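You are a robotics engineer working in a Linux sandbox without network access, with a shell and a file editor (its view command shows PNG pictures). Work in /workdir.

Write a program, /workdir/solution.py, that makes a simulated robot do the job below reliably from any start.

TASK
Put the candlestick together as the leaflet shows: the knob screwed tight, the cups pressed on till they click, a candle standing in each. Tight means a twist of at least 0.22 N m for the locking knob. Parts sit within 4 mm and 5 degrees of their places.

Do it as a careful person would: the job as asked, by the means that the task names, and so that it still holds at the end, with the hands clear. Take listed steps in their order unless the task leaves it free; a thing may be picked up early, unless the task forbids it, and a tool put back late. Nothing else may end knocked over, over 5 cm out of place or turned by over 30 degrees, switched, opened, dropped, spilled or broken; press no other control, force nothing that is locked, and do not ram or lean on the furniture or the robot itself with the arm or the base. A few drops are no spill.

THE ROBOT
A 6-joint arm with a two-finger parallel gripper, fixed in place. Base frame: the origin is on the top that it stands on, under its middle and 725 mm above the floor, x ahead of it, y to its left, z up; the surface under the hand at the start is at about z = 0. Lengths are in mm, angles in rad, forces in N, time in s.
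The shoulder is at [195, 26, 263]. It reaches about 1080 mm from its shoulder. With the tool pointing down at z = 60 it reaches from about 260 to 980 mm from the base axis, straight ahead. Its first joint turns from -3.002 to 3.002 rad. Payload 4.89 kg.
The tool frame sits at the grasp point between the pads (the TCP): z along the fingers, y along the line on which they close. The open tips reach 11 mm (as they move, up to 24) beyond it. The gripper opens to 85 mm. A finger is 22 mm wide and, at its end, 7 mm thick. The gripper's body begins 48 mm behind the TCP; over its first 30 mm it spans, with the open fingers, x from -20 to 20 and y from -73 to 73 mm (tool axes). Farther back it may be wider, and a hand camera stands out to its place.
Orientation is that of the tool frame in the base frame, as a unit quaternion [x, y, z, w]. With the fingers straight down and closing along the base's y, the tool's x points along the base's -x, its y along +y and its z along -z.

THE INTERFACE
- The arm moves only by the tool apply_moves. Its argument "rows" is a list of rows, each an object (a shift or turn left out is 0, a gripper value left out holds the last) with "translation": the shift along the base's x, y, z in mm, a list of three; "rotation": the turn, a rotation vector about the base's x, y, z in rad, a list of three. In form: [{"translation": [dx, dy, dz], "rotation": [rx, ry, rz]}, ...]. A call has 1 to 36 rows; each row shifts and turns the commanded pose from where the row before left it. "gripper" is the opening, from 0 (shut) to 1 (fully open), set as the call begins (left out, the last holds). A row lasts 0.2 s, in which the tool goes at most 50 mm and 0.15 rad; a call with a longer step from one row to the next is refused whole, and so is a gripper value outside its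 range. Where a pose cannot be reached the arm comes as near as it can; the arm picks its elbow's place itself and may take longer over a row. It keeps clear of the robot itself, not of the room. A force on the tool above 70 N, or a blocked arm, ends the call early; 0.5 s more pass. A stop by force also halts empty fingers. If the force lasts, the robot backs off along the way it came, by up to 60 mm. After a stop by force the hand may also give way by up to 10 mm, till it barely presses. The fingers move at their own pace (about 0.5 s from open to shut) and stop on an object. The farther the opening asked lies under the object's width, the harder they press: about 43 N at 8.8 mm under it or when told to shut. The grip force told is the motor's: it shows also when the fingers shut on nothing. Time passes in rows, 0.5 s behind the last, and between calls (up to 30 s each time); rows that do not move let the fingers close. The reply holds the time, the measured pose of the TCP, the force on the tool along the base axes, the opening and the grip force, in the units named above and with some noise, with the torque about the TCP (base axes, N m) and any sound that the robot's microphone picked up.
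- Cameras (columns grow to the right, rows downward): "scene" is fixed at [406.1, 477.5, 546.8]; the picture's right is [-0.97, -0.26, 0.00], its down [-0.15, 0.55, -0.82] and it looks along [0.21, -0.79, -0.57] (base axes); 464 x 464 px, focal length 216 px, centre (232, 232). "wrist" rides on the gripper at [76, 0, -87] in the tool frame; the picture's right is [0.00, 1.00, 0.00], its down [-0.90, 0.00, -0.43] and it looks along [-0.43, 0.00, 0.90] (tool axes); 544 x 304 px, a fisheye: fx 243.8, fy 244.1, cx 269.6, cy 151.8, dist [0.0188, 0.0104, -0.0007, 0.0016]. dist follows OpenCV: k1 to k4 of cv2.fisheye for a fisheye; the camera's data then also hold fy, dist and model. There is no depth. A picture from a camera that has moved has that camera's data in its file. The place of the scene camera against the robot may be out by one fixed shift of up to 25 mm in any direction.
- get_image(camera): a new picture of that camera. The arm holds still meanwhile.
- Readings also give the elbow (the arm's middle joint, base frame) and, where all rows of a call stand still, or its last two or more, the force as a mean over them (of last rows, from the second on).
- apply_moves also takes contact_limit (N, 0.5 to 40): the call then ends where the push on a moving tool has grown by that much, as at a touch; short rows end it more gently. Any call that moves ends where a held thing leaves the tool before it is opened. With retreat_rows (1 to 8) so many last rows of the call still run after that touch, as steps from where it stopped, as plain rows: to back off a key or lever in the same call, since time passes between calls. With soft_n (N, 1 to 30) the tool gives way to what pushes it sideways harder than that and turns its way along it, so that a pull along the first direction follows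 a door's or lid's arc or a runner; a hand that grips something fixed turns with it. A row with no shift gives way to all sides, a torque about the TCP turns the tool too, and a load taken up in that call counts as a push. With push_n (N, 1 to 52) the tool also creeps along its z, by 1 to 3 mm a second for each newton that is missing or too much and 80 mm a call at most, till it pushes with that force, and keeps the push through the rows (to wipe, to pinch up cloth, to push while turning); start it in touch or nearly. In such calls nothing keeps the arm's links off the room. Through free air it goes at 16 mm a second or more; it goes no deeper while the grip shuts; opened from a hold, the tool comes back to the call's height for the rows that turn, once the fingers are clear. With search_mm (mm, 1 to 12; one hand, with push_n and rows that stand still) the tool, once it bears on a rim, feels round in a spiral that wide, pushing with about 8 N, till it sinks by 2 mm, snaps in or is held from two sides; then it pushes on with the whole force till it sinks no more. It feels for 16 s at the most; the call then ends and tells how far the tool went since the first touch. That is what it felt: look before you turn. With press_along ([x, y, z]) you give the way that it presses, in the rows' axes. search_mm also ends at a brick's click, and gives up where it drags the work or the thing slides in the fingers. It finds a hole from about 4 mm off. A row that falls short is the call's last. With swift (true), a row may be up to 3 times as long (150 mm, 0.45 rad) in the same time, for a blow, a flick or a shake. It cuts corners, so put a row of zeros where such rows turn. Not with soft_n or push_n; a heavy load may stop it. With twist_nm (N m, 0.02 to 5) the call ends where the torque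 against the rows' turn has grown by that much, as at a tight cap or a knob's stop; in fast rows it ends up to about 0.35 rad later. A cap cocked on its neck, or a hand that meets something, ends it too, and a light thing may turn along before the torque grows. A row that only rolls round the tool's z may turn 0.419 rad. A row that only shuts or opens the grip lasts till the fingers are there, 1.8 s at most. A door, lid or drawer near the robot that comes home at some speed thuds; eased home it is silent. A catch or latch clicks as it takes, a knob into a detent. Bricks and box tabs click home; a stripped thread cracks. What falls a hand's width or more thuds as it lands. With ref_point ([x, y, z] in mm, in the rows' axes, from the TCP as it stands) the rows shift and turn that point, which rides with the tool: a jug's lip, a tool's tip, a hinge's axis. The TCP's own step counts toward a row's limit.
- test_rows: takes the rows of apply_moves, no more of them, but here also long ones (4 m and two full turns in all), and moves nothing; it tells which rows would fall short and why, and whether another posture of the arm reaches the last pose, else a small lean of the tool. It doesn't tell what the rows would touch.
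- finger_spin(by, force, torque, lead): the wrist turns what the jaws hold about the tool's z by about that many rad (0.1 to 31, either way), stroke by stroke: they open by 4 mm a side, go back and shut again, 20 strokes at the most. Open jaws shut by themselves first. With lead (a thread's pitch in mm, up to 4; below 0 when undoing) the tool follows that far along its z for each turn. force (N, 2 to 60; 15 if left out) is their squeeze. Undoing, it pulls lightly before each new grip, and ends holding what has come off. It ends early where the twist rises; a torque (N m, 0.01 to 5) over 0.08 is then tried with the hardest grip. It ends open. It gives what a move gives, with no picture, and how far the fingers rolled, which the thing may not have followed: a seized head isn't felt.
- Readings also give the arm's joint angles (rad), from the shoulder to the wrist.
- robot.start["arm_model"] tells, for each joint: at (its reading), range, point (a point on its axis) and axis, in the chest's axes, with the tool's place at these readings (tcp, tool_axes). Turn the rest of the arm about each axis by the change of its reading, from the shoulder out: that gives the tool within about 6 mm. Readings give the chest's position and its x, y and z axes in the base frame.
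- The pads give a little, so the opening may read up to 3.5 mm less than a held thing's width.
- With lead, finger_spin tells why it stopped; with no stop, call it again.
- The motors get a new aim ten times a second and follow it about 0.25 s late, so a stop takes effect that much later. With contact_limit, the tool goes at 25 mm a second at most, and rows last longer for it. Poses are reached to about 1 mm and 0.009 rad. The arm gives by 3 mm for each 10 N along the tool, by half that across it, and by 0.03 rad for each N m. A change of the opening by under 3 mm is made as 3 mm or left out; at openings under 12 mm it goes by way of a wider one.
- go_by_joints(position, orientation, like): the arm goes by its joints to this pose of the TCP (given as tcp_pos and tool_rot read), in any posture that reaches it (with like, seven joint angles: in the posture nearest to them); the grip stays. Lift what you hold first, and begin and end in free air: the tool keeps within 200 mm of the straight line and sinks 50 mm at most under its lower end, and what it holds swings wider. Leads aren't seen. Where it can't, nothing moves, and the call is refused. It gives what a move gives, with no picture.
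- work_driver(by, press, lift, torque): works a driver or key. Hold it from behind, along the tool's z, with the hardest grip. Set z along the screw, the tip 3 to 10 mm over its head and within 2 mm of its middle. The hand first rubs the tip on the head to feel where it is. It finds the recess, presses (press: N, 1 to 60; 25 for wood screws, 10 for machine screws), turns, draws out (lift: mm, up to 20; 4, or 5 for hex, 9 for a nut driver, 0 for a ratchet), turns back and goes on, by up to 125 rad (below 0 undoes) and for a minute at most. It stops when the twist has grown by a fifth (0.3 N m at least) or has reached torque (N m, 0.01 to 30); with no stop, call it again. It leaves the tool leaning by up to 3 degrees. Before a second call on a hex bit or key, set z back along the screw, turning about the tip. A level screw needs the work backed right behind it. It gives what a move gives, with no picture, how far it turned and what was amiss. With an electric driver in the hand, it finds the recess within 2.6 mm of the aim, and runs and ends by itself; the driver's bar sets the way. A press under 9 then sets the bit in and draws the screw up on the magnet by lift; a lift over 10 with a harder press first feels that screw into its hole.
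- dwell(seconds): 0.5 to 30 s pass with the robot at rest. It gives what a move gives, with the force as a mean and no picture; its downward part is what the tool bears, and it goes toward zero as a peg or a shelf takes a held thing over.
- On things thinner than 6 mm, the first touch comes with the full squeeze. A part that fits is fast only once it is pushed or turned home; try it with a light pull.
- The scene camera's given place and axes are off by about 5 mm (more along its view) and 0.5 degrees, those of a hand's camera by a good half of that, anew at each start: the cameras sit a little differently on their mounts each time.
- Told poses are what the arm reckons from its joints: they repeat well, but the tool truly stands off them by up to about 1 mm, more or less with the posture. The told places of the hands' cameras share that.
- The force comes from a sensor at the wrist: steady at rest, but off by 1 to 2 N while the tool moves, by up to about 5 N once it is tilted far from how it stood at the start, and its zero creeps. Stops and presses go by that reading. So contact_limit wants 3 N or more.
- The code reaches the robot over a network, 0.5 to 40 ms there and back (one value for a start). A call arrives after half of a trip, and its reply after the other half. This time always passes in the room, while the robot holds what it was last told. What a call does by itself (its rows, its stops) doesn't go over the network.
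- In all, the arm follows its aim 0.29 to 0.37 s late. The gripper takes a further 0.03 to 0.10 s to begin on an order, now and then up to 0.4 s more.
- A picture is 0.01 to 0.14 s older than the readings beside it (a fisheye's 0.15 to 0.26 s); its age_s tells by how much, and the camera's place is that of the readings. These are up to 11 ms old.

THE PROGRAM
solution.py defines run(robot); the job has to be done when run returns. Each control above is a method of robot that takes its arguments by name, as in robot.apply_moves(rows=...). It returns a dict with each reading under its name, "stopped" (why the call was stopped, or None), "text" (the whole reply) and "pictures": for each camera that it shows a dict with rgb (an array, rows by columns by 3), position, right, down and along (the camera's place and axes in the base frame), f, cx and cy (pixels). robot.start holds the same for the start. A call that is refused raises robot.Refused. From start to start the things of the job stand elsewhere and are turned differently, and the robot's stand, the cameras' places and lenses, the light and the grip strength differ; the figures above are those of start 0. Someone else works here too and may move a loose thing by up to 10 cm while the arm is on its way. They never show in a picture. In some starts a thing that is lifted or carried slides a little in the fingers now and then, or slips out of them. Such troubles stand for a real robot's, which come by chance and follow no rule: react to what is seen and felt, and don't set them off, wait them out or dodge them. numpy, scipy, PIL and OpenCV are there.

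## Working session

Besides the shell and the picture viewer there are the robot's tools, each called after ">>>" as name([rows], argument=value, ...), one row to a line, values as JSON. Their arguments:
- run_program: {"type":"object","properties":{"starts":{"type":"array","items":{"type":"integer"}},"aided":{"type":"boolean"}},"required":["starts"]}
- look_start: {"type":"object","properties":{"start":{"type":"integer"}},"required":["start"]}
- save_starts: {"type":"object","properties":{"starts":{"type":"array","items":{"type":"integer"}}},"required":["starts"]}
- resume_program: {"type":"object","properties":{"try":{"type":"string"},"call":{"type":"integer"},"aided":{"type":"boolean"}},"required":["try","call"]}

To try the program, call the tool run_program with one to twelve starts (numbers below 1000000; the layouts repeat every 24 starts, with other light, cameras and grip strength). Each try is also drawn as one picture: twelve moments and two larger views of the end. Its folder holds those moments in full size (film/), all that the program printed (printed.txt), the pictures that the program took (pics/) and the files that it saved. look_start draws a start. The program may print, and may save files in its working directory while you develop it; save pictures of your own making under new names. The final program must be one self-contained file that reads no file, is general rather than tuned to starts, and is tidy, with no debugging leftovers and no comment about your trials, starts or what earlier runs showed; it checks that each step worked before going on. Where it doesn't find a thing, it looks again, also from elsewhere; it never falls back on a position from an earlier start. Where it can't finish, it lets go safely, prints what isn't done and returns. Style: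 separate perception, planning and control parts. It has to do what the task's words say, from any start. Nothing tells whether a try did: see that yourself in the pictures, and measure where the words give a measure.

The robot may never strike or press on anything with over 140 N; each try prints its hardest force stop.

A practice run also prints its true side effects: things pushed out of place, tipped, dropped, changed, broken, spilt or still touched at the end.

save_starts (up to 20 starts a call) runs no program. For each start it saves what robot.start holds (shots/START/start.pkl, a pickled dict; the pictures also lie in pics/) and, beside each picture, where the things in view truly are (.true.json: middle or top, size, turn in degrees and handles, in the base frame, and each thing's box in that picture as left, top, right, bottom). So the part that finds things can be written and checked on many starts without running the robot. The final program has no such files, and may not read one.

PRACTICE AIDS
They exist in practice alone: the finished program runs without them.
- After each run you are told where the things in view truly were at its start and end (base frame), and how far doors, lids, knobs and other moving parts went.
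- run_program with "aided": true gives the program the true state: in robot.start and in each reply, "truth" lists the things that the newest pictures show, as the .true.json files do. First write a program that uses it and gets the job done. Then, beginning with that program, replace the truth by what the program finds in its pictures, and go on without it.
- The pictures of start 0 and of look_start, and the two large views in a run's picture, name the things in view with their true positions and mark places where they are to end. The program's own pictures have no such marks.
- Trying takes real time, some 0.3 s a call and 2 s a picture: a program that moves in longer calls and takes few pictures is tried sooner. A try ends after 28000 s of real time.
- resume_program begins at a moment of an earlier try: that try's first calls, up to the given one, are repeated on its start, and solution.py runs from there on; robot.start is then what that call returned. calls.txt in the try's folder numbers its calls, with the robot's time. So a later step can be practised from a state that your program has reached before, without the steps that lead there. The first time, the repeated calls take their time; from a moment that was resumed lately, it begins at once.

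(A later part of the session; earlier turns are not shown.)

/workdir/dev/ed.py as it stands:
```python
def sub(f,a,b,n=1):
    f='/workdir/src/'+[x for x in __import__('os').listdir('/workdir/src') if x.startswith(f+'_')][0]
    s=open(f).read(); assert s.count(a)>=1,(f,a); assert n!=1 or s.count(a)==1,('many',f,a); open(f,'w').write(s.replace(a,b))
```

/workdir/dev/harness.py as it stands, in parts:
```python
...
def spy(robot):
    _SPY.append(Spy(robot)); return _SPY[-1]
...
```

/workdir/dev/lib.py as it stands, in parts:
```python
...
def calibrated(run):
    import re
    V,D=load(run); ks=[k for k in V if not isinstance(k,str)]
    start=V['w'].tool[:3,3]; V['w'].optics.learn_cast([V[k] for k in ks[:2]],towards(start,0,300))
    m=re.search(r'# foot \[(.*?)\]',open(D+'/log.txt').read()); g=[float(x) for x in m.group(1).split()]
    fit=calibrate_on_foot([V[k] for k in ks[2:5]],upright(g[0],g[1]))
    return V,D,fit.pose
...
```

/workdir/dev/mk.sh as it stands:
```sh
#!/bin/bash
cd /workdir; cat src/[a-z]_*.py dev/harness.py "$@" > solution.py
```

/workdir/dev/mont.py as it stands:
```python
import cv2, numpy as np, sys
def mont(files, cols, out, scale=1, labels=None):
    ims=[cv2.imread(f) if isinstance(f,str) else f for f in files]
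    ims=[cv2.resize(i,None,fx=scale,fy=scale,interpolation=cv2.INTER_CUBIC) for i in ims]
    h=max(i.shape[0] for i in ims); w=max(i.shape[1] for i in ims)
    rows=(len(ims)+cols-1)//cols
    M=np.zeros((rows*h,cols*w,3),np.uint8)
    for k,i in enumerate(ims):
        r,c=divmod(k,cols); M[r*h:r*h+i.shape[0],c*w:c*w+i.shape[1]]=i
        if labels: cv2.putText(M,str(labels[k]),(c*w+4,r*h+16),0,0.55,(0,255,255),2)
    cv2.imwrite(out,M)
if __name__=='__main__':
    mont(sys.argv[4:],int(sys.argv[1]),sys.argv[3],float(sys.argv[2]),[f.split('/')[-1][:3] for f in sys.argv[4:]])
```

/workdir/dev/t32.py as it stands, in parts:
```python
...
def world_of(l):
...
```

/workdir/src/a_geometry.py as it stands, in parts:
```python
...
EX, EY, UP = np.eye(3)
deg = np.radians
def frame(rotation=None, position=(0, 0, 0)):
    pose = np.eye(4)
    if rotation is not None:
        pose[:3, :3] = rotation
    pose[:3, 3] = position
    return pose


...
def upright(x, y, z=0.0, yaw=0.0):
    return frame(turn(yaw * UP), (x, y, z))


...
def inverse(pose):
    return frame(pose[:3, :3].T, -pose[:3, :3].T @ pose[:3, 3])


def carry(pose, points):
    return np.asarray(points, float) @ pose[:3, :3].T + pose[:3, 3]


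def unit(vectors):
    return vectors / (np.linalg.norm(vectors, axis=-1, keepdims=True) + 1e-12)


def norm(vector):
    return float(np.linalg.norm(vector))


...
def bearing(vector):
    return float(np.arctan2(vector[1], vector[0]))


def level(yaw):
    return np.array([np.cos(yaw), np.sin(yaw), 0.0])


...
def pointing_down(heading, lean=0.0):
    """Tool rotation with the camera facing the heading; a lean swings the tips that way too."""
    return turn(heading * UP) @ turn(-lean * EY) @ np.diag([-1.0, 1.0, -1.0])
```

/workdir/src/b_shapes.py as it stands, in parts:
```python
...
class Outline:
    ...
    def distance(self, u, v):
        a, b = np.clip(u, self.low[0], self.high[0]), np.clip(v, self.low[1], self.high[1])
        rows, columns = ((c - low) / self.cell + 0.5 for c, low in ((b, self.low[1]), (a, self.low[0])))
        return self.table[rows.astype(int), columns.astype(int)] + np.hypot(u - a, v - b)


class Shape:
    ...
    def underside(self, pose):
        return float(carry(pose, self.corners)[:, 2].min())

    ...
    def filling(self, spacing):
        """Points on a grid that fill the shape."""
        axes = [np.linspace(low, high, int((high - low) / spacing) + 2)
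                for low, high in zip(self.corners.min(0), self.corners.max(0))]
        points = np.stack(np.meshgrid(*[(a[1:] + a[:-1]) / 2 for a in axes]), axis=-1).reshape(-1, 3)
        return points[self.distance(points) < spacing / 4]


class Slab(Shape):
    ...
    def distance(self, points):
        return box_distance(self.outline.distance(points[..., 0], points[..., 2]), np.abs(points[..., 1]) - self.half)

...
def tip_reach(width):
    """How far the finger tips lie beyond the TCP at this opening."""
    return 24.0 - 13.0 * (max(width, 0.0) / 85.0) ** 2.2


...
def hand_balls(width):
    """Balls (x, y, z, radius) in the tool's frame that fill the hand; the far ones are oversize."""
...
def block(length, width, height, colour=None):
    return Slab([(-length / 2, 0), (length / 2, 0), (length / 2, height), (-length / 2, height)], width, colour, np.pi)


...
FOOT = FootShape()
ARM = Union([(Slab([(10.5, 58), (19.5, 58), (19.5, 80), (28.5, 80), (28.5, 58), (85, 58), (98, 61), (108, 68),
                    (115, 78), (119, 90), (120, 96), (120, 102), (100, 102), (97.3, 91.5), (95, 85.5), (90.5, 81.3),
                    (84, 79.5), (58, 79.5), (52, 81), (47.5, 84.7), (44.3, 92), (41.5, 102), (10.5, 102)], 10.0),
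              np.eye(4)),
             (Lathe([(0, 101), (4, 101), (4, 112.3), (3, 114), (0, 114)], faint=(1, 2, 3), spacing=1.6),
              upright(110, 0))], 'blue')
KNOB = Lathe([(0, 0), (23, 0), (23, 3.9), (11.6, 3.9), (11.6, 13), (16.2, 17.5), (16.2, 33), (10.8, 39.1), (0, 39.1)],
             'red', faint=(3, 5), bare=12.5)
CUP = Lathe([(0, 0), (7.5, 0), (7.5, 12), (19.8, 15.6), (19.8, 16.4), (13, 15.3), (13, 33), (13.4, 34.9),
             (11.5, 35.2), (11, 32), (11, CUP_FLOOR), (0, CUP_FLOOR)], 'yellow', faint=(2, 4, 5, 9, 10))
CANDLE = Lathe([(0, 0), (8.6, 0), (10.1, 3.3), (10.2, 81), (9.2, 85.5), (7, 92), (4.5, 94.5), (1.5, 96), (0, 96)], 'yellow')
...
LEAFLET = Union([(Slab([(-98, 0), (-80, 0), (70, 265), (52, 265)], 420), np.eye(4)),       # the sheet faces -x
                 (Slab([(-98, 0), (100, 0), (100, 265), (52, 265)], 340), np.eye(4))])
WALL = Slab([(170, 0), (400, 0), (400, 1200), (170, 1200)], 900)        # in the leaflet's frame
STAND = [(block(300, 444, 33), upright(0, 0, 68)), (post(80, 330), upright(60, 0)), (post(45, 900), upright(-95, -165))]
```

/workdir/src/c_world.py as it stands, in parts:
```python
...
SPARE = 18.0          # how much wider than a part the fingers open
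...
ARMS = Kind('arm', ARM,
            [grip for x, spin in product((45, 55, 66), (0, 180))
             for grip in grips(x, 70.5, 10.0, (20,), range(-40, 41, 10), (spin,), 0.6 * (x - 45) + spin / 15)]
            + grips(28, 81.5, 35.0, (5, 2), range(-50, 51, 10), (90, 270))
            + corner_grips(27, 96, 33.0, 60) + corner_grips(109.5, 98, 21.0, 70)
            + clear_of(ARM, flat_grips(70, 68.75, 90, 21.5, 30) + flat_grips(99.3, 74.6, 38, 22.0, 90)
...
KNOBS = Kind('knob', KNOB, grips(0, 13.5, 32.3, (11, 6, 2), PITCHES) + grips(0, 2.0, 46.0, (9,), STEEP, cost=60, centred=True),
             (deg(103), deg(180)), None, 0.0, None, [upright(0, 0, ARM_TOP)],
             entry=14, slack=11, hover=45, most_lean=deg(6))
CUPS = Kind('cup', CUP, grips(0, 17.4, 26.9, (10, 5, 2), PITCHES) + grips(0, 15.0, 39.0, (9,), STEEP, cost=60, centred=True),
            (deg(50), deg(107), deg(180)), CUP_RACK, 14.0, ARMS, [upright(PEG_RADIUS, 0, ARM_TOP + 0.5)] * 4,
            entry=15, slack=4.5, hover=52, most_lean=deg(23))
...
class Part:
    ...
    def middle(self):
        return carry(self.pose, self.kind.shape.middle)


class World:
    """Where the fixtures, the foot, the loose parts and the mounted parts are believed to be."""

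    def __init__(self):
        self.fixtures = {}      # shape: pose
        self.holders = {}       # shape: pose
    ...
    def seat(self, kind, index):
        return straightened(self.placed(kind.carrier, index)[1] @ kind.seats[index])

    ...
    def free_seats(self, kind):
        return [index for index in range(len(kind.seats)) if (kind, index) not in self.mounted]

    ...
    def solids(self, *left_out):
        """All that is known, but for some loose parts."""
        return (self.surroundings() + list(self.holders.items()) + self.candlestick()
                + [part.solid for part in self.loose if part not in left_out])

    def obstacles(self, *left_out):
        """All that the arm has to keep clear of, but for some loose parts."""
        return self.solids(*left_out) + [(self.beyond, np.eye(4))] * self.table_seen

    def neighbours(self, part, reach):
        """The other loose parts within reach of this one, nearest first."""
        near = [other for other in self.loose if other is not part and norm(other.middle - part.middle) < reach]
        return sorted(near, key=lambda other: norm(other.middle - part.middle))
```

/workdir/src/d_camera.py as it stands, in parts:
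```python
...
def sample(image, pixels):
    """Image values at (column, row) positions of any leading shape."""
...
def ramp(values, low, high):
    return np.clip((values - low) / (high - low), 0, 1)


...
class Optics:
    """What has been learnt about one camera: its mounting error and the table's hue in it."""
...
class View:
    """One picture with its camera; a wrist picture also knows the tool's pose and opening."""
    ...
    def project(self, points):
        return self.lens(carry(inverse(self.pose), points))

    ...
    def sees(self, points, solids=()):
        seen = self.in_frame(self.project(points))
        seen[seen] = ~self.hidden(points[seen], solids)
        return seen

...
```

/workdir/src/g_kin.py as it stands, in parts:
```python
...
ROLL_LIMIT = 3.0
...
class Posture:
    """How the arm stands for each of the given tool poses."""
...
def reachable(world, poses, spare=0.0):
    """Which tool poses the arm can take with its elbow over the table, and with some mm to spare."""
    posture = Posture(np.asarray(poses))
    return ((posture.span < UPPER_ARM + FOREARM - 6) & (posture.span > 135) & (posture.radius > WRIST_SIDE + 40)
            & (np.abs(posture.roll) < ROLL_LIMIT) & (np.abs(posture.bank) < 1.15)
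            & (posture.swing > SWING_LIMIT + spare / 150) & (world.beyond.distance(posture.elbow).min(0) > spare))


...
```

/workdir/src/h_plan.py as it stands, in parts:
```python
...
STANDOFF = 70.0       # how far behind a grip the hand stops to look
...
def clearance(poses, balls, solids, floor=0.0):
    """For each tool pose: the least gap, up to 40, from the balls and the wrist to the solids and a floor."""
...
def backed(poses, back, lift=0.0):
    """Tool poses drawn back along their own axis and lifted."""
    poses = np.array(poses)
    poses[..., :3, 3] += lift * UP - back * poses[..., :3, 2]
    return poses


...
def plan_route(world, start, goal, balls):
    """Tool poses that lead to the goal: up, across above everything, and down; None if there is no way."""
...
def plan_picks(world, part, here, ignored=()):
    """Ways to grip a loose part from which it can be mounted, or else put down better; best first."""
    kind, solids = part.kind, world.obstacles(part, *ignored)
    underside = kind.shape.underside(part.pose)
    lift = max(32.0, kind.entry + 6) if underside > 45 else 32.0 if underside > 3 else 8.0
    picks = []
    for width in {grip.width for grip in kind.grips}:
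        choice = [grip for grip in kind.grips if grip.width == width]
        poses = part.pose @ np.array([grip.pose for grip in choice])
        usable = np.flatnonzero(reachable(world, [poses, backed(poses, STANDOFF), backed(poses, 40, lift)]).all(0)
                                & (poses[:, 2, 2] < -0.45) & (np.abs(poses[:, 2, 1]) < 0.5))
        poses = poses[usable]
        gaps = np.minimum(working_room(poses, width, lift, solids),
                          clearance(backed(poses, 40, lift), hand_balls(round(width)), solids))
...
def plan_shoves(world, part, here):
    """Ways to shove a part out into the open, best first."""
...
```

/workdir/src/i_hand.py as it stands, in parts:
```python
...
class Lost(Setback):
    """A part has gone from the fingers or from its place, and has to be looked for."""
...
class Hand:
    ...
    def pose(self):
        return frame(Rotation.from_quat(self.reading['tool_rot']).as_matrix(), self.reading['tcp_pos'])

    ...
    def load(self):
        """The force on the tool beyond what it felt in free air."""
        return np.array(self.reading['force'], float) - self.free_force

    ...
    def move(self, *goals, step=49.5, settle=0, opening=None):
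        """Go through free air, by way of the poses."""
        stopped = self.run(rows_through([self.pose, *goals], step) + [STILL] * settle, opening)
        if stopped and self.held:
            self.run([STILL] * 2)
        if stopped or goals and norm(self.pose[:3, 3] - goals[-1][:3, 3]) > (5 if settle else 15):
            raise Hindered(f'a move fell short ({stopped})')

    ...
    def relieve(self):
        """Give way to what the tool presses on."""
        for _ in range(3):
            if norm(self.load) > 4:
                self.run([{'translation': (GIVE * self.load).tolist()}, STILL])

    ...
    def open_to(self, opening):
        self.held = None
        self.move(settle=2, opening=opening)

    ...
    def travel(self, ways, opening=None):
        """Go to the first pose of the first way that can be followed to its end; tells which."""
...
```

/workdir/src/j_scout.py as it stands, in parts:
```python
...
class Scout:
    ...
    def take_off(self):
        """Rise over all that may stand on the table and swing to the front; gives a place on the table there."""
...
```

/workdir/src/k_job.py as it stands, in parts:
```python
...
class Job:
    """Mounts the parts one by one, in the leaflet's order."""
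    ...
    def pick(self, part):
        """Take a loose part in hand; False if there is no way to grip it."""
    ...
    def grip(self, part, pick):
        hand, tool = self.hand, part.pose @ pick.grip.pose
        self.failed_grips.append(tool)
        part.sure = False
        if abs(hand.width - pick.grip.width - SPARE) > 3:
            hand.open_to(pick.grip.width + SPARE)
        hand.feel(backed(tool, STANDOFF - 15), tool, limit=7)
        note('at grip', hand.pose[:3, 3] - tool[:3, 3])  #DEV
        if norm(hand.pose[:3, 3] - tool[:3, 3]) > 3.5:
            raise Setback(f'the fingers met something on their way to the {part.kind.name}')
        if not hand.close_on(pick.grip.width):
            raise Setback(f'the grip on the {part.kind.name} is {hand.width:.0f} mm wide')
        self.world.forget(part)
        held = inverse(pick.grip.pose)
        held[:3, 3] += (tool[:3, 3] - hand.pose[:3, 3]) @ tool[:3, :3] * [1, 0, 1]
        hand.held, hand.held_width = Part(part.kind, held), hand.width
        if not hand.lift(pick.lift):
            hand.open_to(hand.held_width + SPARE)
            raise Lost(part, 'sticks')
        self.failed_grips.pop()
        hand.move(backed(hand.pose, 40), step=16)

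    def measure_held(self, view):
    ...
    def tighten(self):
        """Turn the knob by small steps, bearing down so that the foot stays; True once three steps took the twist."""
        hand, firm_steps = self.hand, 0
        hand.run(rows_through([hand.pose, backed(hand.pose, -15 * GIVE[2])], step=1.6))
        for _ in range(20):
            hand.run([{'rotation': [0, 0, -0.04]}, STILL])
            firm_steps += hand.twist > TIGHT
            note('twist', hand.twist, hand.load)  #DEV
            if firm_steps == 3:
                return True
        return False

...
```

View /workdir/view/a.png

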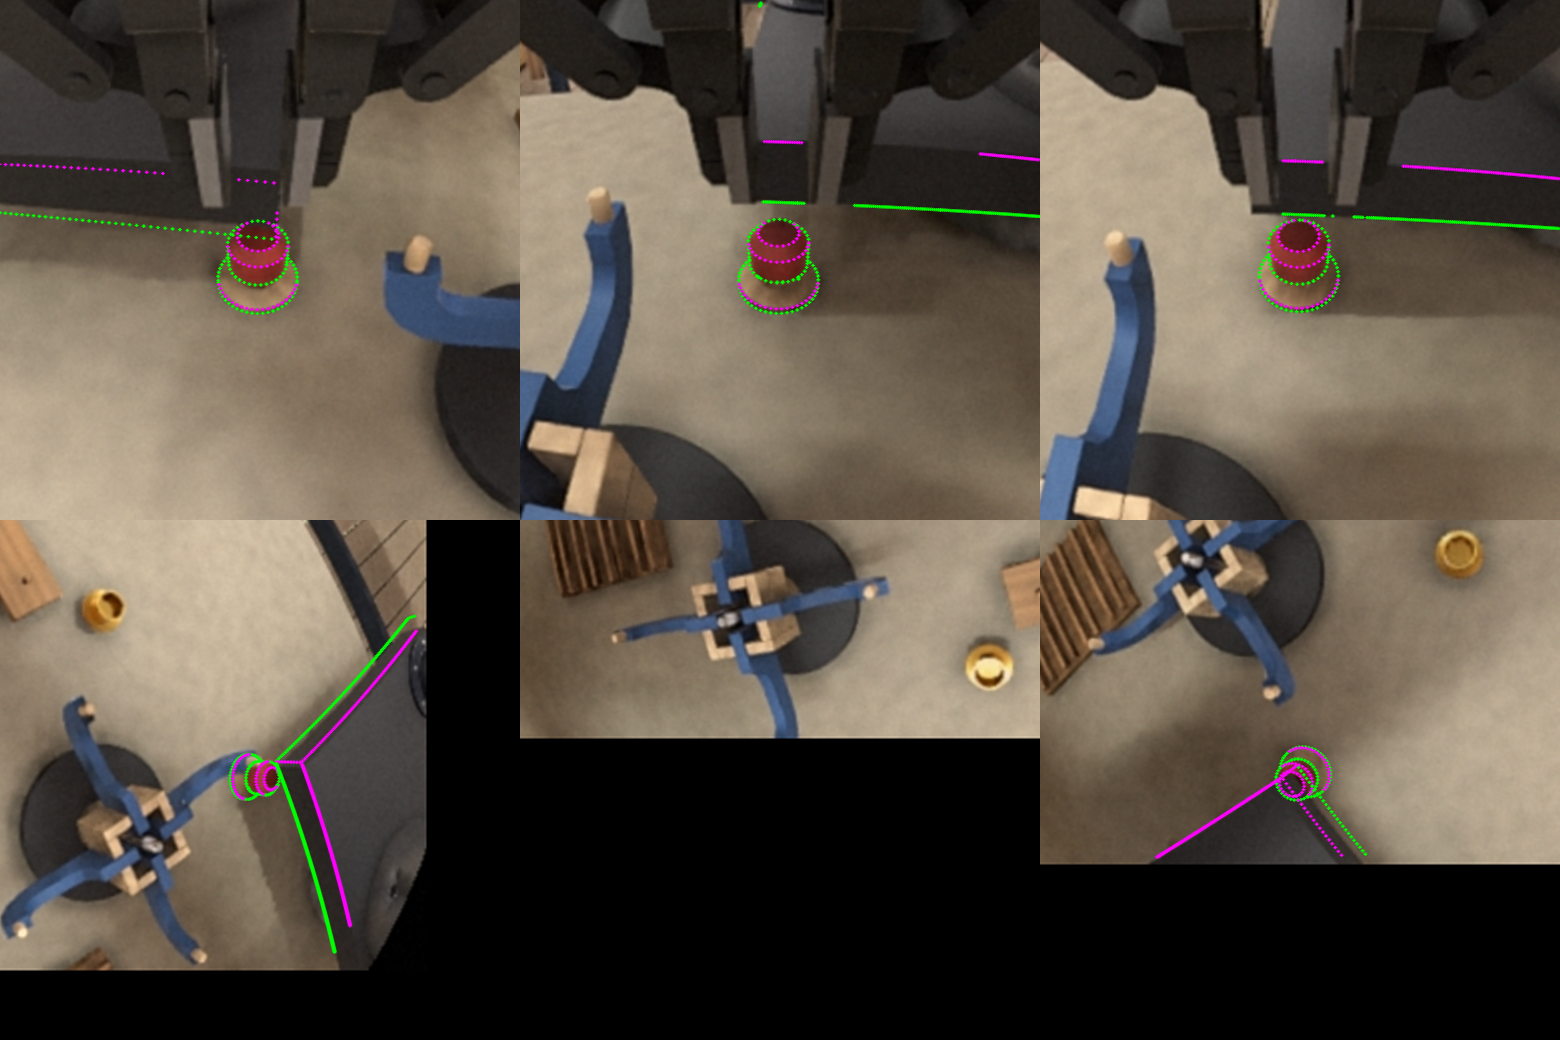

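```bash
cd /workdir/dev && cat t32.py lay.py | head -70; cat > t52.py <<'E'
from lib import *
# fit the stand plate's edges
for run in sys.argv[1:]:
    V,D,foot=calibrated(run)
    ks=[k for k in V if not isinstance(k,str)]
    res={}
    for name,a,b,d in (('ytop',(-100,-212,101),(140,-212,101),EY),('ybot',(-100,-212,68),(140,-212,68),EY),('xtop',(150,-200,101),(150,100,101),EX),('xbot',(150,-200,68),(150,100,68),EX)):
        pts=np.linspace(a,b,40); 
        offs=np.arange(-16,16.1,0.5); zs=np.arange(-12,12.1,0.5)
        tot=np.zeros((len(zs),len(offs))); n=0
        for k in ks:
            v=V[k]
            seen=v.sees(pts,[(FOOT,foot)])&(np.linalg.norm(pts-v.eye,axis=1)<420)
            if name.endswith('bot'): seen&=((v.eye-pts)@d*(-1 if d is EY else 1))>40
            if seen.sum()<8: continue
            g=np.log(v.smooth.mean(2)+8); G=np.hypot(cv2.Sobel(g,cv2.CV_32F,1,0),cv2.Sobel(g,cv2.CV_32F,0,1))
            Pp=pts[seen][None,None]+offs[None,:,None,None]*d+zs[:,None,None,None]*UP
            s=np.median(sample(G,v.project(Pp)),axis=-1); tot+=s/(s.max()+0.05); n+=1
        i,j=np.unravel_index(tot.argmax(),tot.shape)
        res[name]=(n,round(np.array(a)@d+offs[j],1),a[2]+zs[i],round(tot.max()/max(n,1),2))
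    print(run,{k:tuple(float(x) for x in v) for k,v in res.items()},flush=True)
E
python t52.py 037_start400 037_start340 037_start404 037_start403 037_start405 037_start401
```

```text
from lib import *
import collections
KN={'candlestick arm':ARMS,'taper candle':CANDLES,'locking knob':KNOBS,'candle cup':CUPS}
class FakeChart:
    X,Y=Chart.X,Chart.Y
    def layer(s,*a): return np.ones(s.X.shape,np.float32)
def truth_of(l):
    T=[]
    for d in glob.glob('/workdir/shots/*'):
        s=int(os.path.basename(d))
        if s%24==l:
            for t in layout(s):
                if not any(u['name']==t['name'] and norm(np.array(u['centre'])-t['centre'])<15 for u in T): T.append(t)
    return T
O={**pickle.load(open('/tmp/taba.pkl','rb')),**pickle.load(open('/tmp/tabb.pkl','rb'))}
def world_of(l):
    T=truth_of(l); w=World(); w.chart=FakeChart()
    for t in T:
        n=t['name']; c=t['centre']; y=deg(t['yaw'])
        if n in KN:
            k=KN[n]
            if t['tilt']<3: w.loose.append(Part(k,resting(k.shape,c,y*bool(k.shape.period),0,t['foot_top_z'][0])))
        elif 'foot' in n: w.foot=upright(*c[:2],0,y)
        elif n=='leaflet': L=upright(*c[:2],0,y+np.pi/2); w.fixtures.update({LEAFLET:L,WALL:L})
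        elif n=='arm holder': w.holders[ARM_RACK]=upright(*c[:2],0,y+np.pi/2)
        elif n=='cup holder': w.holders[CUP_RACK]=upright(*c[:2],0,y)
        elif n=='candle holder': w.holders[CANDLE_RACK]=upright(*c[:2],0,y)
    d=[d for r,d in O.items() if int(r.split('start')[1])%24==l][-1]; w.widen_table(d['b0']); w.widen_table(d['b1']); w.fixtures.update({LEAFLET:d['L'],WALL:d['L']})
    return w
def room(a,r): 
    return w.beyond.distance(Posture(np.array(line(a,*r))).elbow).min()
if __name__=='__main__':
  for s in map(int,sys.argv[1:]):
    w=world_of(s); here=frame(pointing_down(0),(450,-200,300)); out=[]; RR=[]; t0=time.time()
    if w.foot is None: print(s,'no foot'); continue
    for k in KINDS:
        out.append(k.name+':')
        for p in sorted([p for p in w.loose if p.kind is k],key=lambda p:norm(p.middle-w.foot[:3,3])):
            P=plan_picks(w,p,here)
            if not P: out.append(f'NONE{p.middle.round()}T{np.degrees(tilt_of(p.pose)):.0f}'); continue
            n=next((n for n,b in enumerate(P[:40]) if (r:=plan_route(w,here,backed(b.tool,STANDOFF),hand_balls(round(b.grip.width+SPARE))))),-1)
            b=P[n]; w.loose.remove(p); M=plan_mounts(w,k,inverse(b.grip.pose),b.grip.width,b.tool)
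            if r: RR.append(room(here,r))
            o=f'{b.cost:.0f}'+(f'{b.grip.family[1:3]}' if b.grip.family[2] else '')+('R' if b.grip.family[3]==180 else '')+(f'#{n}' if n else '')
            if not M:
                M=plan_put_downs(w,k,inverse(b.grip.pose),b.grip.width,b.tool,free_places(w),tilt_of(p.pose)); o+=f'->down{np.degrees(tilt_of(M[0].tool@inverse(b.grip.pose))):.0f}'
            balls=np.vstack([hand_balls(round(b.grip.width)),part_balls(k.shape,inverse(b.grip.pose))])
            n=next((n for n,m in enumerate(M[:40]) if (r:=plan_route(w,backed(b.tool,40,b.lift),backed(m.tool,0,k.hover),balls))),-1)
            if r: RR.append(room(backed(b.tool,40,b.lift),r))
            o+=f'@{n}' if n else ''; M=M[n:]
            out.append(o); here=backed(M[0].tool,STANDOFF)
            i=M[0].index if M[0].index is not None else w.free_seats(k)[0]
            w.mounted[k,i]=inverse(w.foot)@w.seat(k,i)
        for i in w.free_seats(k): w.mounted[k,i]=inverse(w.foot)@w.seat(k,i)
    print(s,' '.join(out),f'{time.time()-t0:.0f}s room',np.sort(RR)[:3].round(),flush=True)
import json,pickle,numpy as np
def layout(s):
    T={}
    for c in ('scene','wrist'):
        for t in json.load(open(f'/workdir/shots/{s}/pics/000_{c}.true.json'))['things']:
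            T[(t['name'],tuple(t['centre']))]=t
    return list(T.values())
if __name__=='__main__':
  for s in range(24):
    T=layout(s); st=pickle.load(open(f'shots/{s}/start.pkl','rb'))
    g=lambda n:[t for t in T if n in t['name']]
    f=lambda L:' '.join(f"({t['centre'][0]:.0f},{t['centre'][1]:.0f})"+(f"T{t['tilt']}" if t['tilt']>3 else '') for t in L)
    m=lambda L:(f"{len(L)}@({np.mean([t['centre'][0] for t in L]):.0f},{np.mean([t['centre'][1] for t in L]):.0f})y{L[0]['yaw']:.0f}" if L else '-')
    print(s,'tcp',[round(x) for x in st['tcp_pos']],'F',f(g('foot')),'A',m(g(' arm')),'C',m(g('taper')),'K',f(g('knob')),'cups',f(g('cup')),'cam',np.round(st['pictures']['scene']['position']).astype(int).tolist(), {t['name'] for t in T}-{'candlestick foot','candlestick arm','taper candle','candle cup','locking knob'} or '')
037_start400 {'ytop': (59.0, -216.0, 101.5, 0.62), 'ybot': (27.0, -215.5, 67.5, 0.88), 'xtop': (53.0, 149.5, 102.0, 0.79), 'xbot': (41.0, 150.0, 68.5, 0.78)}
037_start340 {'ytop': (19.0, -216.0, 101.5, 0.69), 'ybot': (12.0, -215.5, 68.5, 0.82), 'xtop': (16.0, 150.5, 101.0, 0.69), 'xbot': (13.0, 150.0, 68.0, 0.67)}
037_start404 {'ytop': (5.0, -215.0, 100.5, 0.73), 'ybot': (3.0, -215.0, 67.5, 0.78), 'xtop': (6.0, 152.5, 101.0, 0.77), 'xbot': (3.0, 153.0, 67.5, 0.86)}
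037_start403 {'ytop': (5.0, -216.0, 101.5, 0.79), 'ybot': (0.0, -228.0, 56.0, 0.0), 'xtop': (5.0, 150.5, 101.5, 0.77), 'xbot': (2.0, 149.0, 67.0, 0.95)}
037_start405 {'ytop': (11.0, -216.0, 101.5, 0.61), 'ybot': (9.0, -216.5, 68.5, 0.91), 'xtop': (13.0, 151.0, 101.5, 0.54), 'xbot': (10.0, 151.0, 68.0, 0.9)}
037_start401 {'ytop': (14.0, -216.0, 101.0, 0.6), 'ybot': (13.0, -216.0, 67.0, 0.77), 'xtop': (7.0, 151.0, 101.0, 0.66), 'xbot': (7.0, 150.0, 65.5, 0.74)}
```

```bash
cd /workdir/dev && python - <<'E'
from ed import sub
sub('b',"(block(300, 444, 33), upright(0, 0, 68))","(block(302, 433, 33), upright(0, 0, 68))")
sub('k',"""            if firm_steps == 3:
                return True""","""            if firm_steps == 3:
                hand.relieve()
                return True""")
sub('k',"""        if not hand.lift(pick.lift):
            hand.open_to(hand.held_width + SPARE)
            raise Lost(part, 'sticks')
        self.failed_grips.pop()
        hand.move(backed(hand.pose, 40), step=16)
""","""        lifted = backed(hand.pose, 0, pick.lift)
        if part.aloft and not hand.lift(pick.lift):
            hand.open_to(hand.held_width + SPARE)
            raise Lost(part, 'sticks')
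        self.failed_grips.pop()
        hand.move(lifted, backed(lifted, 40), step=16)
""")
sub('c',"""        return carry(self.pose, self.kind.shape.middle)

""","""        return carry(self.pose, self.kind.shape.middle)

    @property
    def aloft(self):
        \"\"\"Whether it is up on the candlestick, and not on the table or in its rack.\"\"\"
        return self.kind.shape.underside(self.pose) > 45

""")
sub('h',"""    underside = kind.shape.underside(part.pose)
    lift = max(32.0, kind.entry + 6) if underside > 45 else 32.0 if underside > 3 else 8.0
""","""    lift = max(32.0, kind.entry + 6) if part.aloft else 32.0 if kind.shape.underside(part.pose) > 3 else 8.0
""")
E
cat > t53.py <<'E'
# moved parts: can they still be fetched?
from t32 import *
def cases(l,n=14):
    w=world_of(l); rng=np.random.default_rng(l); out=[]
    if w.foot is None: return out
    for i,p in enumerate(w.loose):
        if p.kind in (KNOBS,CUPS):
            for _ in range(n):
                q=upright(*(p.middle+rng.uniform(45,100)*level(rng.uniform(0,7)))[:2])
                pts=carry(q,p.kind.shape.filling(4))
                if min(s.distance(carry(inverse(P),pts)).min() for s,P in w.solids(p))>6: out.append((l,i,q[:2,3]))
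    return out
WS={}
def setup(c):
    l,i,xy=c
    if l not in WS: WS[l]=world_of(l)
    import copy
    w=copy.copy(WS[l]); w.mounted={}; k=w.loose[i].kind; p=Part(k,upright(*xy))
    w.loose=[p if j==i else q for j,q in enumerate(w.loose) if j==i or not(q.kind is ARMS or (q.kind is KNOBS and k is CUPS))]
    for kk in (ARMS,KNOBS)[:1+(k is CUPS)]:
        for j in w.free_seats(kk): w.mounted[kk,j]=inverse(w.foot)@w.seat(kk,j)
    return w,p
HERE=frame(pointing_down(0),(450,-200,300))
def job(c):
    w,p=setup(c); t=time.time()
    P=plan_picks(w,p,HERE)
    n=next((n for n,b in enumerate(P[:40]) if plan_route(w,HERE,backed(b.tool,STANDOFF),hand_balls(round(b.grip.width+SPARE)))),-1)
    if n>=0: return c,p.kind.name,'pick',P[n].cost,time.time()-t
    if P: return c,p.kind.name,'noroute',0,time.time()-t
    near=w.neighbours(p,150)
    if near and plan_picks(w,p,HERE,near): return c,p.kind.name,'neigh',0,time.time()-t
    S=plan_shoves(w,p,HERE)
    n=next((n for n,b in enumerate(S[:40]) if plan_route(w,HERE,b[0],hand_balls(0))),-1)
    return c,p.kind.name,'shove' if n>=0 else 'NONE',0,time.time()-t
if __name__=='__main__':
    from multiprocessing import Pool
    C=[c for l in range(24) for c in cases(l)]; print(len(C),flush=True)
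    with Pool(2) as p: O=p.map(job,C,10)
    pickle.dump(O,open('/tmp/moved.pkl','wb'))
    print(collections.Counter((o[1],o[2]) for o in O))
    for o in O:
        if o[2]!='pick': print(o[0][0],o[0][2].round(),o[1],o[2],round(o[4],1))
E
time python t53.py
```

```text
1215
Still running in the background as job /tmp/bash_jobs.1000/a5674213cf47 (pid 6119).
```

```bash
cat /tmp/bash_jobs.1000/a5674213cf47/stdout /tmp/bash_jobs.1000/a5674213cf47/stderr | head -120; cd /workdir/dev; cat > t54.py <<'E'
import pickle,numpy as np,cv2
O=pickle.load(open('/tmp/moved.pkl','rb'))
im=np.full((1000,1000,3),255,np.uint8)
def P(x,y): return (int(x+150),int(100-y))
cv2.rectangle(im,P(-151,216),P(151,-216),(120,120,120),2)
col={'pick':(0,170,0),'shove':(255,120,0),'neigh':(200,0,200),'NONE':(0,0,255),'noroute':(0,0,0)}
for c,k,r,cost,t in O: cv2.circle(im,P(*c[2]),5 if r!='pick' else 2,col[r],-1 if k=='cup' else 2)
cv2.imwrite('/workdir/view/a.png',im)
E
python t54.py
```

```text
1215
Counter({('cup', 'pick'): 930, ('knob', 'pick'): 263, ('cup', 'NONE'): 15, ('knob', 'NONE'): 4, ('cup', 'neigh'): 2, ('knob', 'neigh'): 1})
1 [ 106. -131.] cup NONE 0.7
1 [  80. -117.] cup NONE 0.7
1 [  97. -193.] cup NONE 0.7
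1 [ 105. -144.] cup NONE 0.7
1 [ 117. -126.] cup NONE 0.7
8 [  89. -187.] cup NONE 0.8
12 [  84. -175.] cup NONE 0.8
12 [  96. -155.] cup NONE 0.8
12 [ 126. -227.] cup neigh 1.4
12 [  38. -190.] cup NONE 0.8
12 [  44. -155.] cup NONE 0.8
12 [ 136. -223.] cup neigh 1.3
12 [ 100. -168.] cup NONE 0.8
12 [ 109. -128.] cup NONE 0.7
14 [ 113. -296.] knob NONE 1.0
16 [ 219. -204.] knob NONE 0.9
16 [  96. -181.] knob NONE 0.8
16 [  76. -189.] knob NONE 0.9
19 [ 116. -185.] cup NONE 1.0
19 [ 123. -190.] cup NONE 1.0
21 [ 550. -589.] cup NONE 0.8
21 [ 121. -199.] knob neigh 0.6

real	20m42.749s
user	40m31.176s
sys	0m10.462s
```

View /workdir/view/a.png

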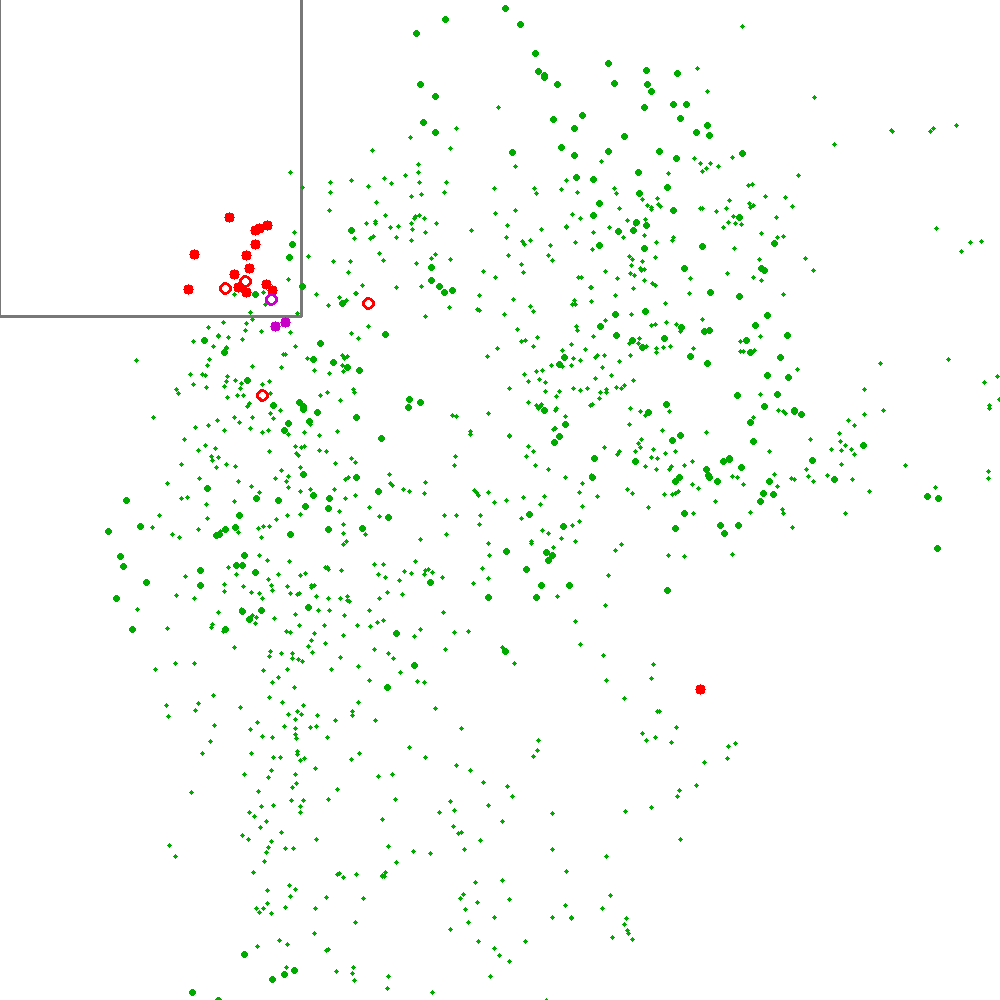

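```bash
cd /workdir/dev && python - <<'E'
from ed import sub
sub('h',"(poses[:, 2, 2] < -0.3))","(tilt_from_down(poses) < MOST_LEAN))")
sub('h',"& (poses[:, 2, 2] < -0.45) & (np.abs(poses[:, 2, 1]) < 0.5))","& (tilt_from_down(poses) < MOST_LEAN) & (np.abs(poses[:, 2, 1]) < 0.5))")
sub('h',"""EASE = 6.0 ""","""MOST_LEAN = deg(82)   # how far the hand may lean, as in reaching under the stand's plate
EASE = 6.0 """)
sub('h',"""def strain(poses, here):
    \"\"\"A cost for nearing the arm's limits, and for rolling the wrist far from where it is.\"\"\"
    posture = Posture(poses)
    return (2 * np.abs(posture.roll - Posture(here).roll) + 12 * ramp(np.abs(posture.roll), 2.6, ROLL_LIMIT)
""","""def tilt_from_down(poses):
    return np.arccos(np.clip(-poses[:, 2, 2], -1, 1))


def strain(poses, here):
    \"\"\"A cost for nearing the arm's limits, and for rolling the wrist far from where it is.\"\"\"
    posture = Posture(poses)
    return (2 * np.abs(posture.roll - Posture(here).roll) + 12 * ramp(np.abs(posture.roll), 2.6, ROLL_LIMIT)
            + 120 * ramp(tilt_from_down(poses), deg(63), MOST_LEAN)
""")
E
cat > t55.py <<'E'
from t53 import *
O=pickle.load(open('/tmp/moved.pkl','rb'))
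C=[o[0] for o in O if o[2]!='pick']
C.append((16,[i for i,p in enumerate(world_of(16).loose) if p.kind is KNOBS][0],np.array([138.5,-194.6])))
def show(c):
    r=job(c); w,p=setup(c); P=plan_picks(w,p,HERE)
    return f"{c[0]} {c[2].round()} {r[1]} {r[2]} {r[3]:.0f} {len(P)} "+' '.join(f'{b.grip.family[1:3]}@{np.degrees(bearing(b.tool[:3,2])):.0f}' for b in P[:3])+f' {r[4]:.1f}s'
if __name__=='__main__':
    from multiprocessing import Pool
    with Pool(2) as p: print('\n'.join(p.map(show,C,1)))
E
time python t55.py
```

```text
1 [ 106. -131.] cup NONE 0 0  0.6s
1 [  80. -117.] cup NONE 0 0  0.6s
1 [  97. -193.] cup NONE 0 0  0.6s
1 [ 105. -144.] cup NONE 0 0  0.6s
1 [ 117. -126.] cup NONE 0 0  0.6s
8 [  89. -187.] cup NONE 0 0  0.8s
12 [  84. -175.] cup NONE 0 0  0.7s
12 [  96. -155.] cup NONE 0 0  0.7s
12 [ 126. -227.] cup neigh 0 0  1.2s
12 [  38. -190.] cup NONE 0 0  0.6s
12 [  44. -155.] cup NONE 0 0  0.7s
12 [ 136. -223.] cup neigh 0 0  1.1s
12 [ 100. -168.] cup NONE 0 0  0.7s
12 [ 109. -128.] cup NONE 0 0  0.6s
14 [ 113. -296.] knob NONE 0 0  0.9s
16 [ 219. -204.] knob NONE 0 0  0.7s
16 [  96. -181.] knob NONE 0 0  0.7s
16 [  76. -189.] knob NONE 0 0  0.8s
19 [ 116. -185.] cup NONE 0 0  0.9s
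19 [ 123. -190.] cup NONE 0 0  1.0s
21 [ 550. -589.] cup NONE 0 0  0.7s
21 [ 121. -199.] knob neigh 0 0  0.4s
16 [ 138. -195.] knob NONE 0 0  0.7s
real	0m10.313s
user	0m19.033s
sys	0m0.282s
```

```bash
cd /workdir/dev && cat > t56.py <<'E'
from t55 import *
for c in C:
    w,part=setup(c); k=part.kind; solids=w.obstacles(part)
    nm={ARM:'arm',FOOT:'foot',CUP:'cup',KNOB:'knob',CANDLE:'candle',LEAFLET:'leaflet',WALL:'wall',STAND[0][0]:'plate',STAND[1][0]:'base',STAND[2][0]:'mast'}
    G=[g for g in k.grips if g.width<35]; P=part.pose@np.array([g.pose for g in G])
    r=reachable(w,[P,backed(P,STANDOFF)]).all(0); G=[g for g,ok in zip(G,r) if ok]; P=P[r]
    def room(P,s):
        st=[(G[0].width+SPARE,b,0) for b in np.linspace(0,STANDOFF,6)]+[(G[0].width,0,8)]
        return np.min([clearance(backed(P,b,l),hand_balls(round(o)),s,-100 if s else 0) for o,b,l in st],axis=0)
    gaps=np.array([room(P,[s]) for s in solids]+[room(P,[])]); names=[nm.get(s,'rack') for s,_ in solids]+['floor']
    best=np.argsort(-gaps.min(0))[:3]
    print(c[0],c[2].round(),k.name,len(P),' | '.join(f'{G[b].family[1:3]}@{np.degrees(bearing(P[b][:3,2])):.0f} '+' '.join(f'{names[j]} {gaps[j,b]:.0f}' for j in np.argsort(gaps[:,b])[:2]) for b in best))
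E
time python t56.py
```

```text
1 [ 106. -131.] cup 216 (10, -70)@180 floor -10 plate -6 | (5, -70)@180 floor -10 plate -5 | (2, -70)@180 floor -10 plate -5
1 [  80. -117.] cup 173 (2, -70)@180 plate -16 floor -10 | (5, -70)@180 plate -16 floor -10 | (10, -70)@180 plate -19 floor -10
1 [  97. -193.] cup 260 (2, -70)@180 floor -10 plate -7 | (5, -70)@180 floor -10 plate -9 | (2, -60)@165 plate -12 candle -6
1 [ 105. -144.] cup 216 (10, -70)@180 floor -10 plate -6 | (5, -70)@180 floor -10 plate -5 | (2, -70)@180 floor -10 plate -5
1 [ 117. -126.] cup 235 (2, -60)@180 plate -7 floor 12 | (5, -60)@180 plate -9 floor 12 | (10, -70)@165 floor -10 plate -7
8 [  89. -187.] cup 236 (2, -60)@90 plate -3 floor 12 | (5, -60)@90 plate -6 floor 12 | (10, -60)@90 plate -9 floor 12
12 [  84. -175.] cup 214 (2, -60)@90 plate -12 candle 12 | (10, -60)@90 plate -12 floor 12 | (5, -60)@90 plate -12 floor 12
12 [  96. -155.] cup 219 (2, -70)@90 plate -13 leaflet -11 | (5, -70)@90 plate -15 floor -10 | (2, -70)@-165 plate -16 cup -15
12 [ 126. -227.] cup 348 (10, -20)@90 candle -6 candle 0 | (10, 20)@90 candle -6 candle 0 | (2, 10)@90 candle -6 base -1
12 [  38. -190.] cup 163 (2, -60)@105 plate -8 floor 12 | (5, -60)@105 plate -10 floor 12 | (5, 60)@105 floor -10 plate -10
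12 [  44. -155.] cup 152 (5, -70)@105 plate -16 floor -10 | (2, -70)@105 plate -16 floor -10 | (10, -70)@105 plate -17 floor -10
12 [ 136. -223.] cup 364 (5, 20)@90 candle -7 candle -7 | (5, -20)@90 candle -7 candle -7 | (2, -20)@90 candle -7 candle -6
12 [ 100. -168.] cup 220 (5, -60)@90 plate -12 candle -1 | (2, -60)@90 plate -12 candle -2 | (10, -70)@90 leaflet -15 floor -10
12 [ 109. -128.] cup 217 (10, -70)@180 floor -10 plate -5 | (5, -70)@180 floor -10 plate -4 | (5, -70)@-165 floor -10 plate -10
14 [ 113. -296.] knob 503 (2, -60)@-165 rack -1 plate -1 | (6, -60)@-165 plate -2 rack 1 | (2, -60)@180 arm -2 rack 6
16 [ 219. -204.] knob 476 (11, -10)@105 arm -0 foot 3 | (6, -10)@105 arm -0 foot 2 | (2, -10)@105 arm -1 foot 2
16 [  96. -181.] knob 240 (2, -60)@90 plate -6 floor 8 | (6, -60)@90 plate -8 floor 8 | (11, -60)@90 plate -8 floor 8
16 [  76. -189.] knob 207 (2, -60)@105 plate -7 floor 8 | (6, -60)@105 plate -8 floor 8 | (11, -60)@105 plate -8 floor 8
19 [ 116. -185.] cup 264 (2, -60)@135 plate -2 rack -2 | (2, -60)@150 plate -3 rack -2 | (5, -60)@135 plate -4 rack -2
19 [ 123. -190.] cup 279 (2, -60)@90 plate -1 cup 7 | (2, -50)@135 plate -1 cup 6 | (2, 50)@135 plate -1 rack 1
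21 [ 550. -589.] cup 806 (2, -50)@60 leaflet -6 cup 15 | (2, 50)@60 leaflet -6 cup -6 | (5, -50)@60 leaflet -6 cup 17
21 [ 121. -199.] knob 289 (2, -50)@150 plate 1 floor 15 | (2, 50)@150 plate 1 foot 1 | (6, 50)@150 plate -2 foot 4
16 [ 138. -195.] knob 320 (2, -60)@75 plate -3 floor 8 | (2, -60)@90 arm -4 plate 5 | (6, -60)@75 plate -5 floor 8
real	0m10.325s
user	0m10.411s
sys	0m0.104s
```

```bash
cd /workdir && cat > dev/side.py <<'E'

def run(robot):
    robot=spy(robot); job=Job(robot); hand=job.hand
    cam=robot.start['pictures']['scene']; eye=np.array(cam['position']); along=np.array(cam['along'])
    job.scout.take_off()
    print(eye,along)
    p=eye+330*unit(along*[1,1,0.6]); p[2]-=60
    for k,(h,lean,op) in enumerate([(0,0,45),(0.8,0,45),(1.57,0,45),(-0.8,0,45),(-1.57,0,45),(-2.3,0,45)]):
        goal=frame(pointing_down(bearing(along)+np.pi/2+h,lean),p)
        try:
            hand.travel([[goal]],op)
        except Exception as e: print(k,e); continue
        robot.get_image(camera='scene')
E
python - <<'E'
import pickle,glob,numpy as np
for s in range(24):
    st=pickle.load(open(f'/workdir/shots/{s}/start.pkl','rb')); c=st['pictures']['scene']; print(s,np.round(c['position']),np.round(c['along'],2),round(c['f']))
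E
```

```text
0 [406. 478. 547.] [ 0.21 -0.79 -0.57] 216
1 [ 393. -643.  696.] [-0.25  0.26 -0.93] 223
2 [  68. -492.  542.] [ 0.61  0.27 -0.74] 202
3 [ 395. -497.  535.] [-0.19  0.1  -0.98] 214
4 [  61. -638.  540.] [ 0.38  0.43 -0.82] 168
5 [ 396. -645.  695.] [-0.16  0.18 -0.97] 225
6 [232. 630. 706.] [ 0.42 -0.68 -0.6 ] 195
7 [  66. -640.  541.] [ 0.54  0.34 -0.77] 156
8 [399. 475. 550.] [-0.04 -0.89 -0.45] 181
9 [ 404. -632.  701.] [ 0.13  0.62 -0.78] 214
10 [ 232. -480.  547.] [ 0.43  0.69 -0.58] 178
11 [  69. -639.  705.] [ 0.68  0.39 -0.62] 196
12 [ 222. -640.  697.] [ 0.06  0.37 -0.93] 156
13 [222. 477. 706.] [ 0.07 -0.79 -0.6 ] 180
14 [ 388. -639.  539.] [-0.41  0.38 -0.83] 174
15 [ 227. -634.  700.] [ 0.23  0.55 -0.8 ] 186
16 [  61. -492.  698.] [ 0.4   0.26 -0.88] 229
17 [  67. -496.  540.] [ 0.58  0.12 -0.8 ] 165
18 [ 404. -635.  699.] [ 0.13  0.52 -0.84] 240
19 [ 402. -633.  700.] [ 0.07  0.6  -0.79] 213
20 [ 400. -495.  695.] [ 0.02  0.17 -0.99] 228
21 [  58. -500.  696.] [ 0.29  0.01 -0.96] 214
22 [ 402. -631.  702.] [ 0.06  0.67 -0.74] 240
23 [  65. -503.  699.] [ 0.53 -0.12 -0.84] 177
```

```bash
cd /workdir && cat > dev/side.py <<'E'

def run(robot):
    robot=spy(robot); job=Job(robot); hand=job.hand
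    cam=robot.start['pictures']['scene']; eye=np.array(cam['position'])
    job.scout.take_off()
    p=eye+[30,-230,-200]
    for k,h in enumerate([0,0.8,1.57,-0.8,-1.57,-2.4,2.4]):
        goal=frame(pointing_down(h,0),p)
        try:
            hand.travel([[goal]],45)
        except Exception as e: print(k,e); continue
        robot.get_image(camera='scene')
E
dev/mk.sh dev/side.py
```

```text
(no output)
```

>>> run_program(starts=[0], aided=true)

```text
start 0: the program ran to its end; ended at 30 s after 23 calls; force stops 0; side effects: none; picture: runs/038_start0/film.png
truly, at the start (base frame, mm): candlestick foot middle [384.0, -146.0, 57.0], turned 83.0 degrees; candlestick arm middle [282.0, 136.0, 40.0], turned 55.0 degrees; taper candle middle [624.0, -105.0, 54.0], turned -22.0 degrees; candlestick arm middle [316.0, 112.0, 40.0], turned 55.0 degrees; taper candle middle [670.0, -124.0, 54.0], turned -22.0 degrees; candlestick arm middle [351.0, 88.0, 40.0], turned 55.0 degrees; taper candle middle [717.0, -143.0, 54.0], turned -22.0 degrees; candlestick arm middle [385.0, 63.0, 40.0], turned 55.0 degrees; taper candle middle [763.0, -162.0, 54.0], turned -22.0 degrees; candle cup middle [618.0, -3.0, 18.0], turned 161.0 degrees; candle cup middle [562.0, -307.0, 18.0], turned -136.0 degrees; candle cup middle [786.0, -326.0, 18.0], turned -59.0 degrees; candle cup middle [614.0, -366.0, 18.0], turned 138.0 degrees; locking knob middle [473.0, -273.0, 20.0], turned 139.0 degrees
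truly, at the end (base frame, mm): candlestick foot middle [384.0, -146.0, 57.0], turned 83.0 degrees; candlestick arm middle [282.0, 136.0, 40.0], turned 55.0 degrees; taper candle middle [624.0, -105.0, 54.0], turned -22.0 degrees; candlestick arm middle [316.0, 112.0, 40.0], turned 55.0 degrees; taper candle middle [670.0, -124.0, 54.0], turned -22.0 degrees; candlestick arm middle [351.0, 88.0, 40.0], turned 55.0 degrees; taper candle middle [717.0, -143.0, 54.0], turned -22.0 degrees; candlestick arm middle [385.0, 63.0, 40.0], turned 55.0 degrees; taper candle middle [763.0, -162.0, 54.0], turned -22.0 degrees; candle cup middle [618.0, -3.0, 18.0], turned 161.0 degrees; candle cup middle [786.0, -326.0, 18.0], turned -59.0 degrees; locking knob middle [473.0, -273.0, 20.0], turned 139.0 degrees; leaflet middle [654.0, 185.0, 133.0], turned -44.0 degrees; arm holder middle [333.0, 99.0, 11.0], turned -35.0 degrees; wax jug middle [351.0, 565.0, 60.0], turned 115.0 degrees
```

```bash
cd /workdir/dev && cat > t57.py <<'E'
from lib import *
D=sorted(glob.glob('/workdir/runs/038*'))[-1]; ims=[]
for f in sorted(glob.glob(D+'/v*.pkl')):
    p=pickle.load(open(f,'rb')); v=View(p,Optics()); T=frame(Rotation.from_quat(p['rot']).as_matrix(),p['tcp'])
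    c=v.project(carry(T,(0,0,-90))); h=140; sc=480/(2*h); x0,y0=c-h
    im=cv2.warpAffine(v.rgb[...,::-1].copy(),np.array([[sc,0,-x0*sc],[0,sc,-y0*sc]]),(480,480),flags=cv2.INTER_CUBIC)
    im=(255*(im/255)**0.6).astype(np.uint8)
    for b in hand_balls(45):
        if b[3]>15:
            q=carry(T,b[:3]); u=(v.project(q)-[x0,y0])*sc; r=b[3]*v.focal[0]/((q-v.eye)@v.pose[:3,2])*sc
            cv2.circle(im,(int(u[0]),int(u[1])),int(r),(0,255,0),1,cv2.LINE_AA)
    for s in (1,-1):
        u=(v.project(carry(T,(0,s*26,tip_reach(45))))-[x0,y0])*sc; cv2.circle(im,(int(u[0]),int(u[1])),3,(0,0,255),-1)
    ims.append(im)
while len(ims)%4: ims.append(0*ims[0])
cv2.imwrite('/workdir/view/a.png',np.vstack([np.hstack(ims[i:i+4]) for i in range(0,len(ims),4)]))
E
python t57.py
```

```text
(no output)
```

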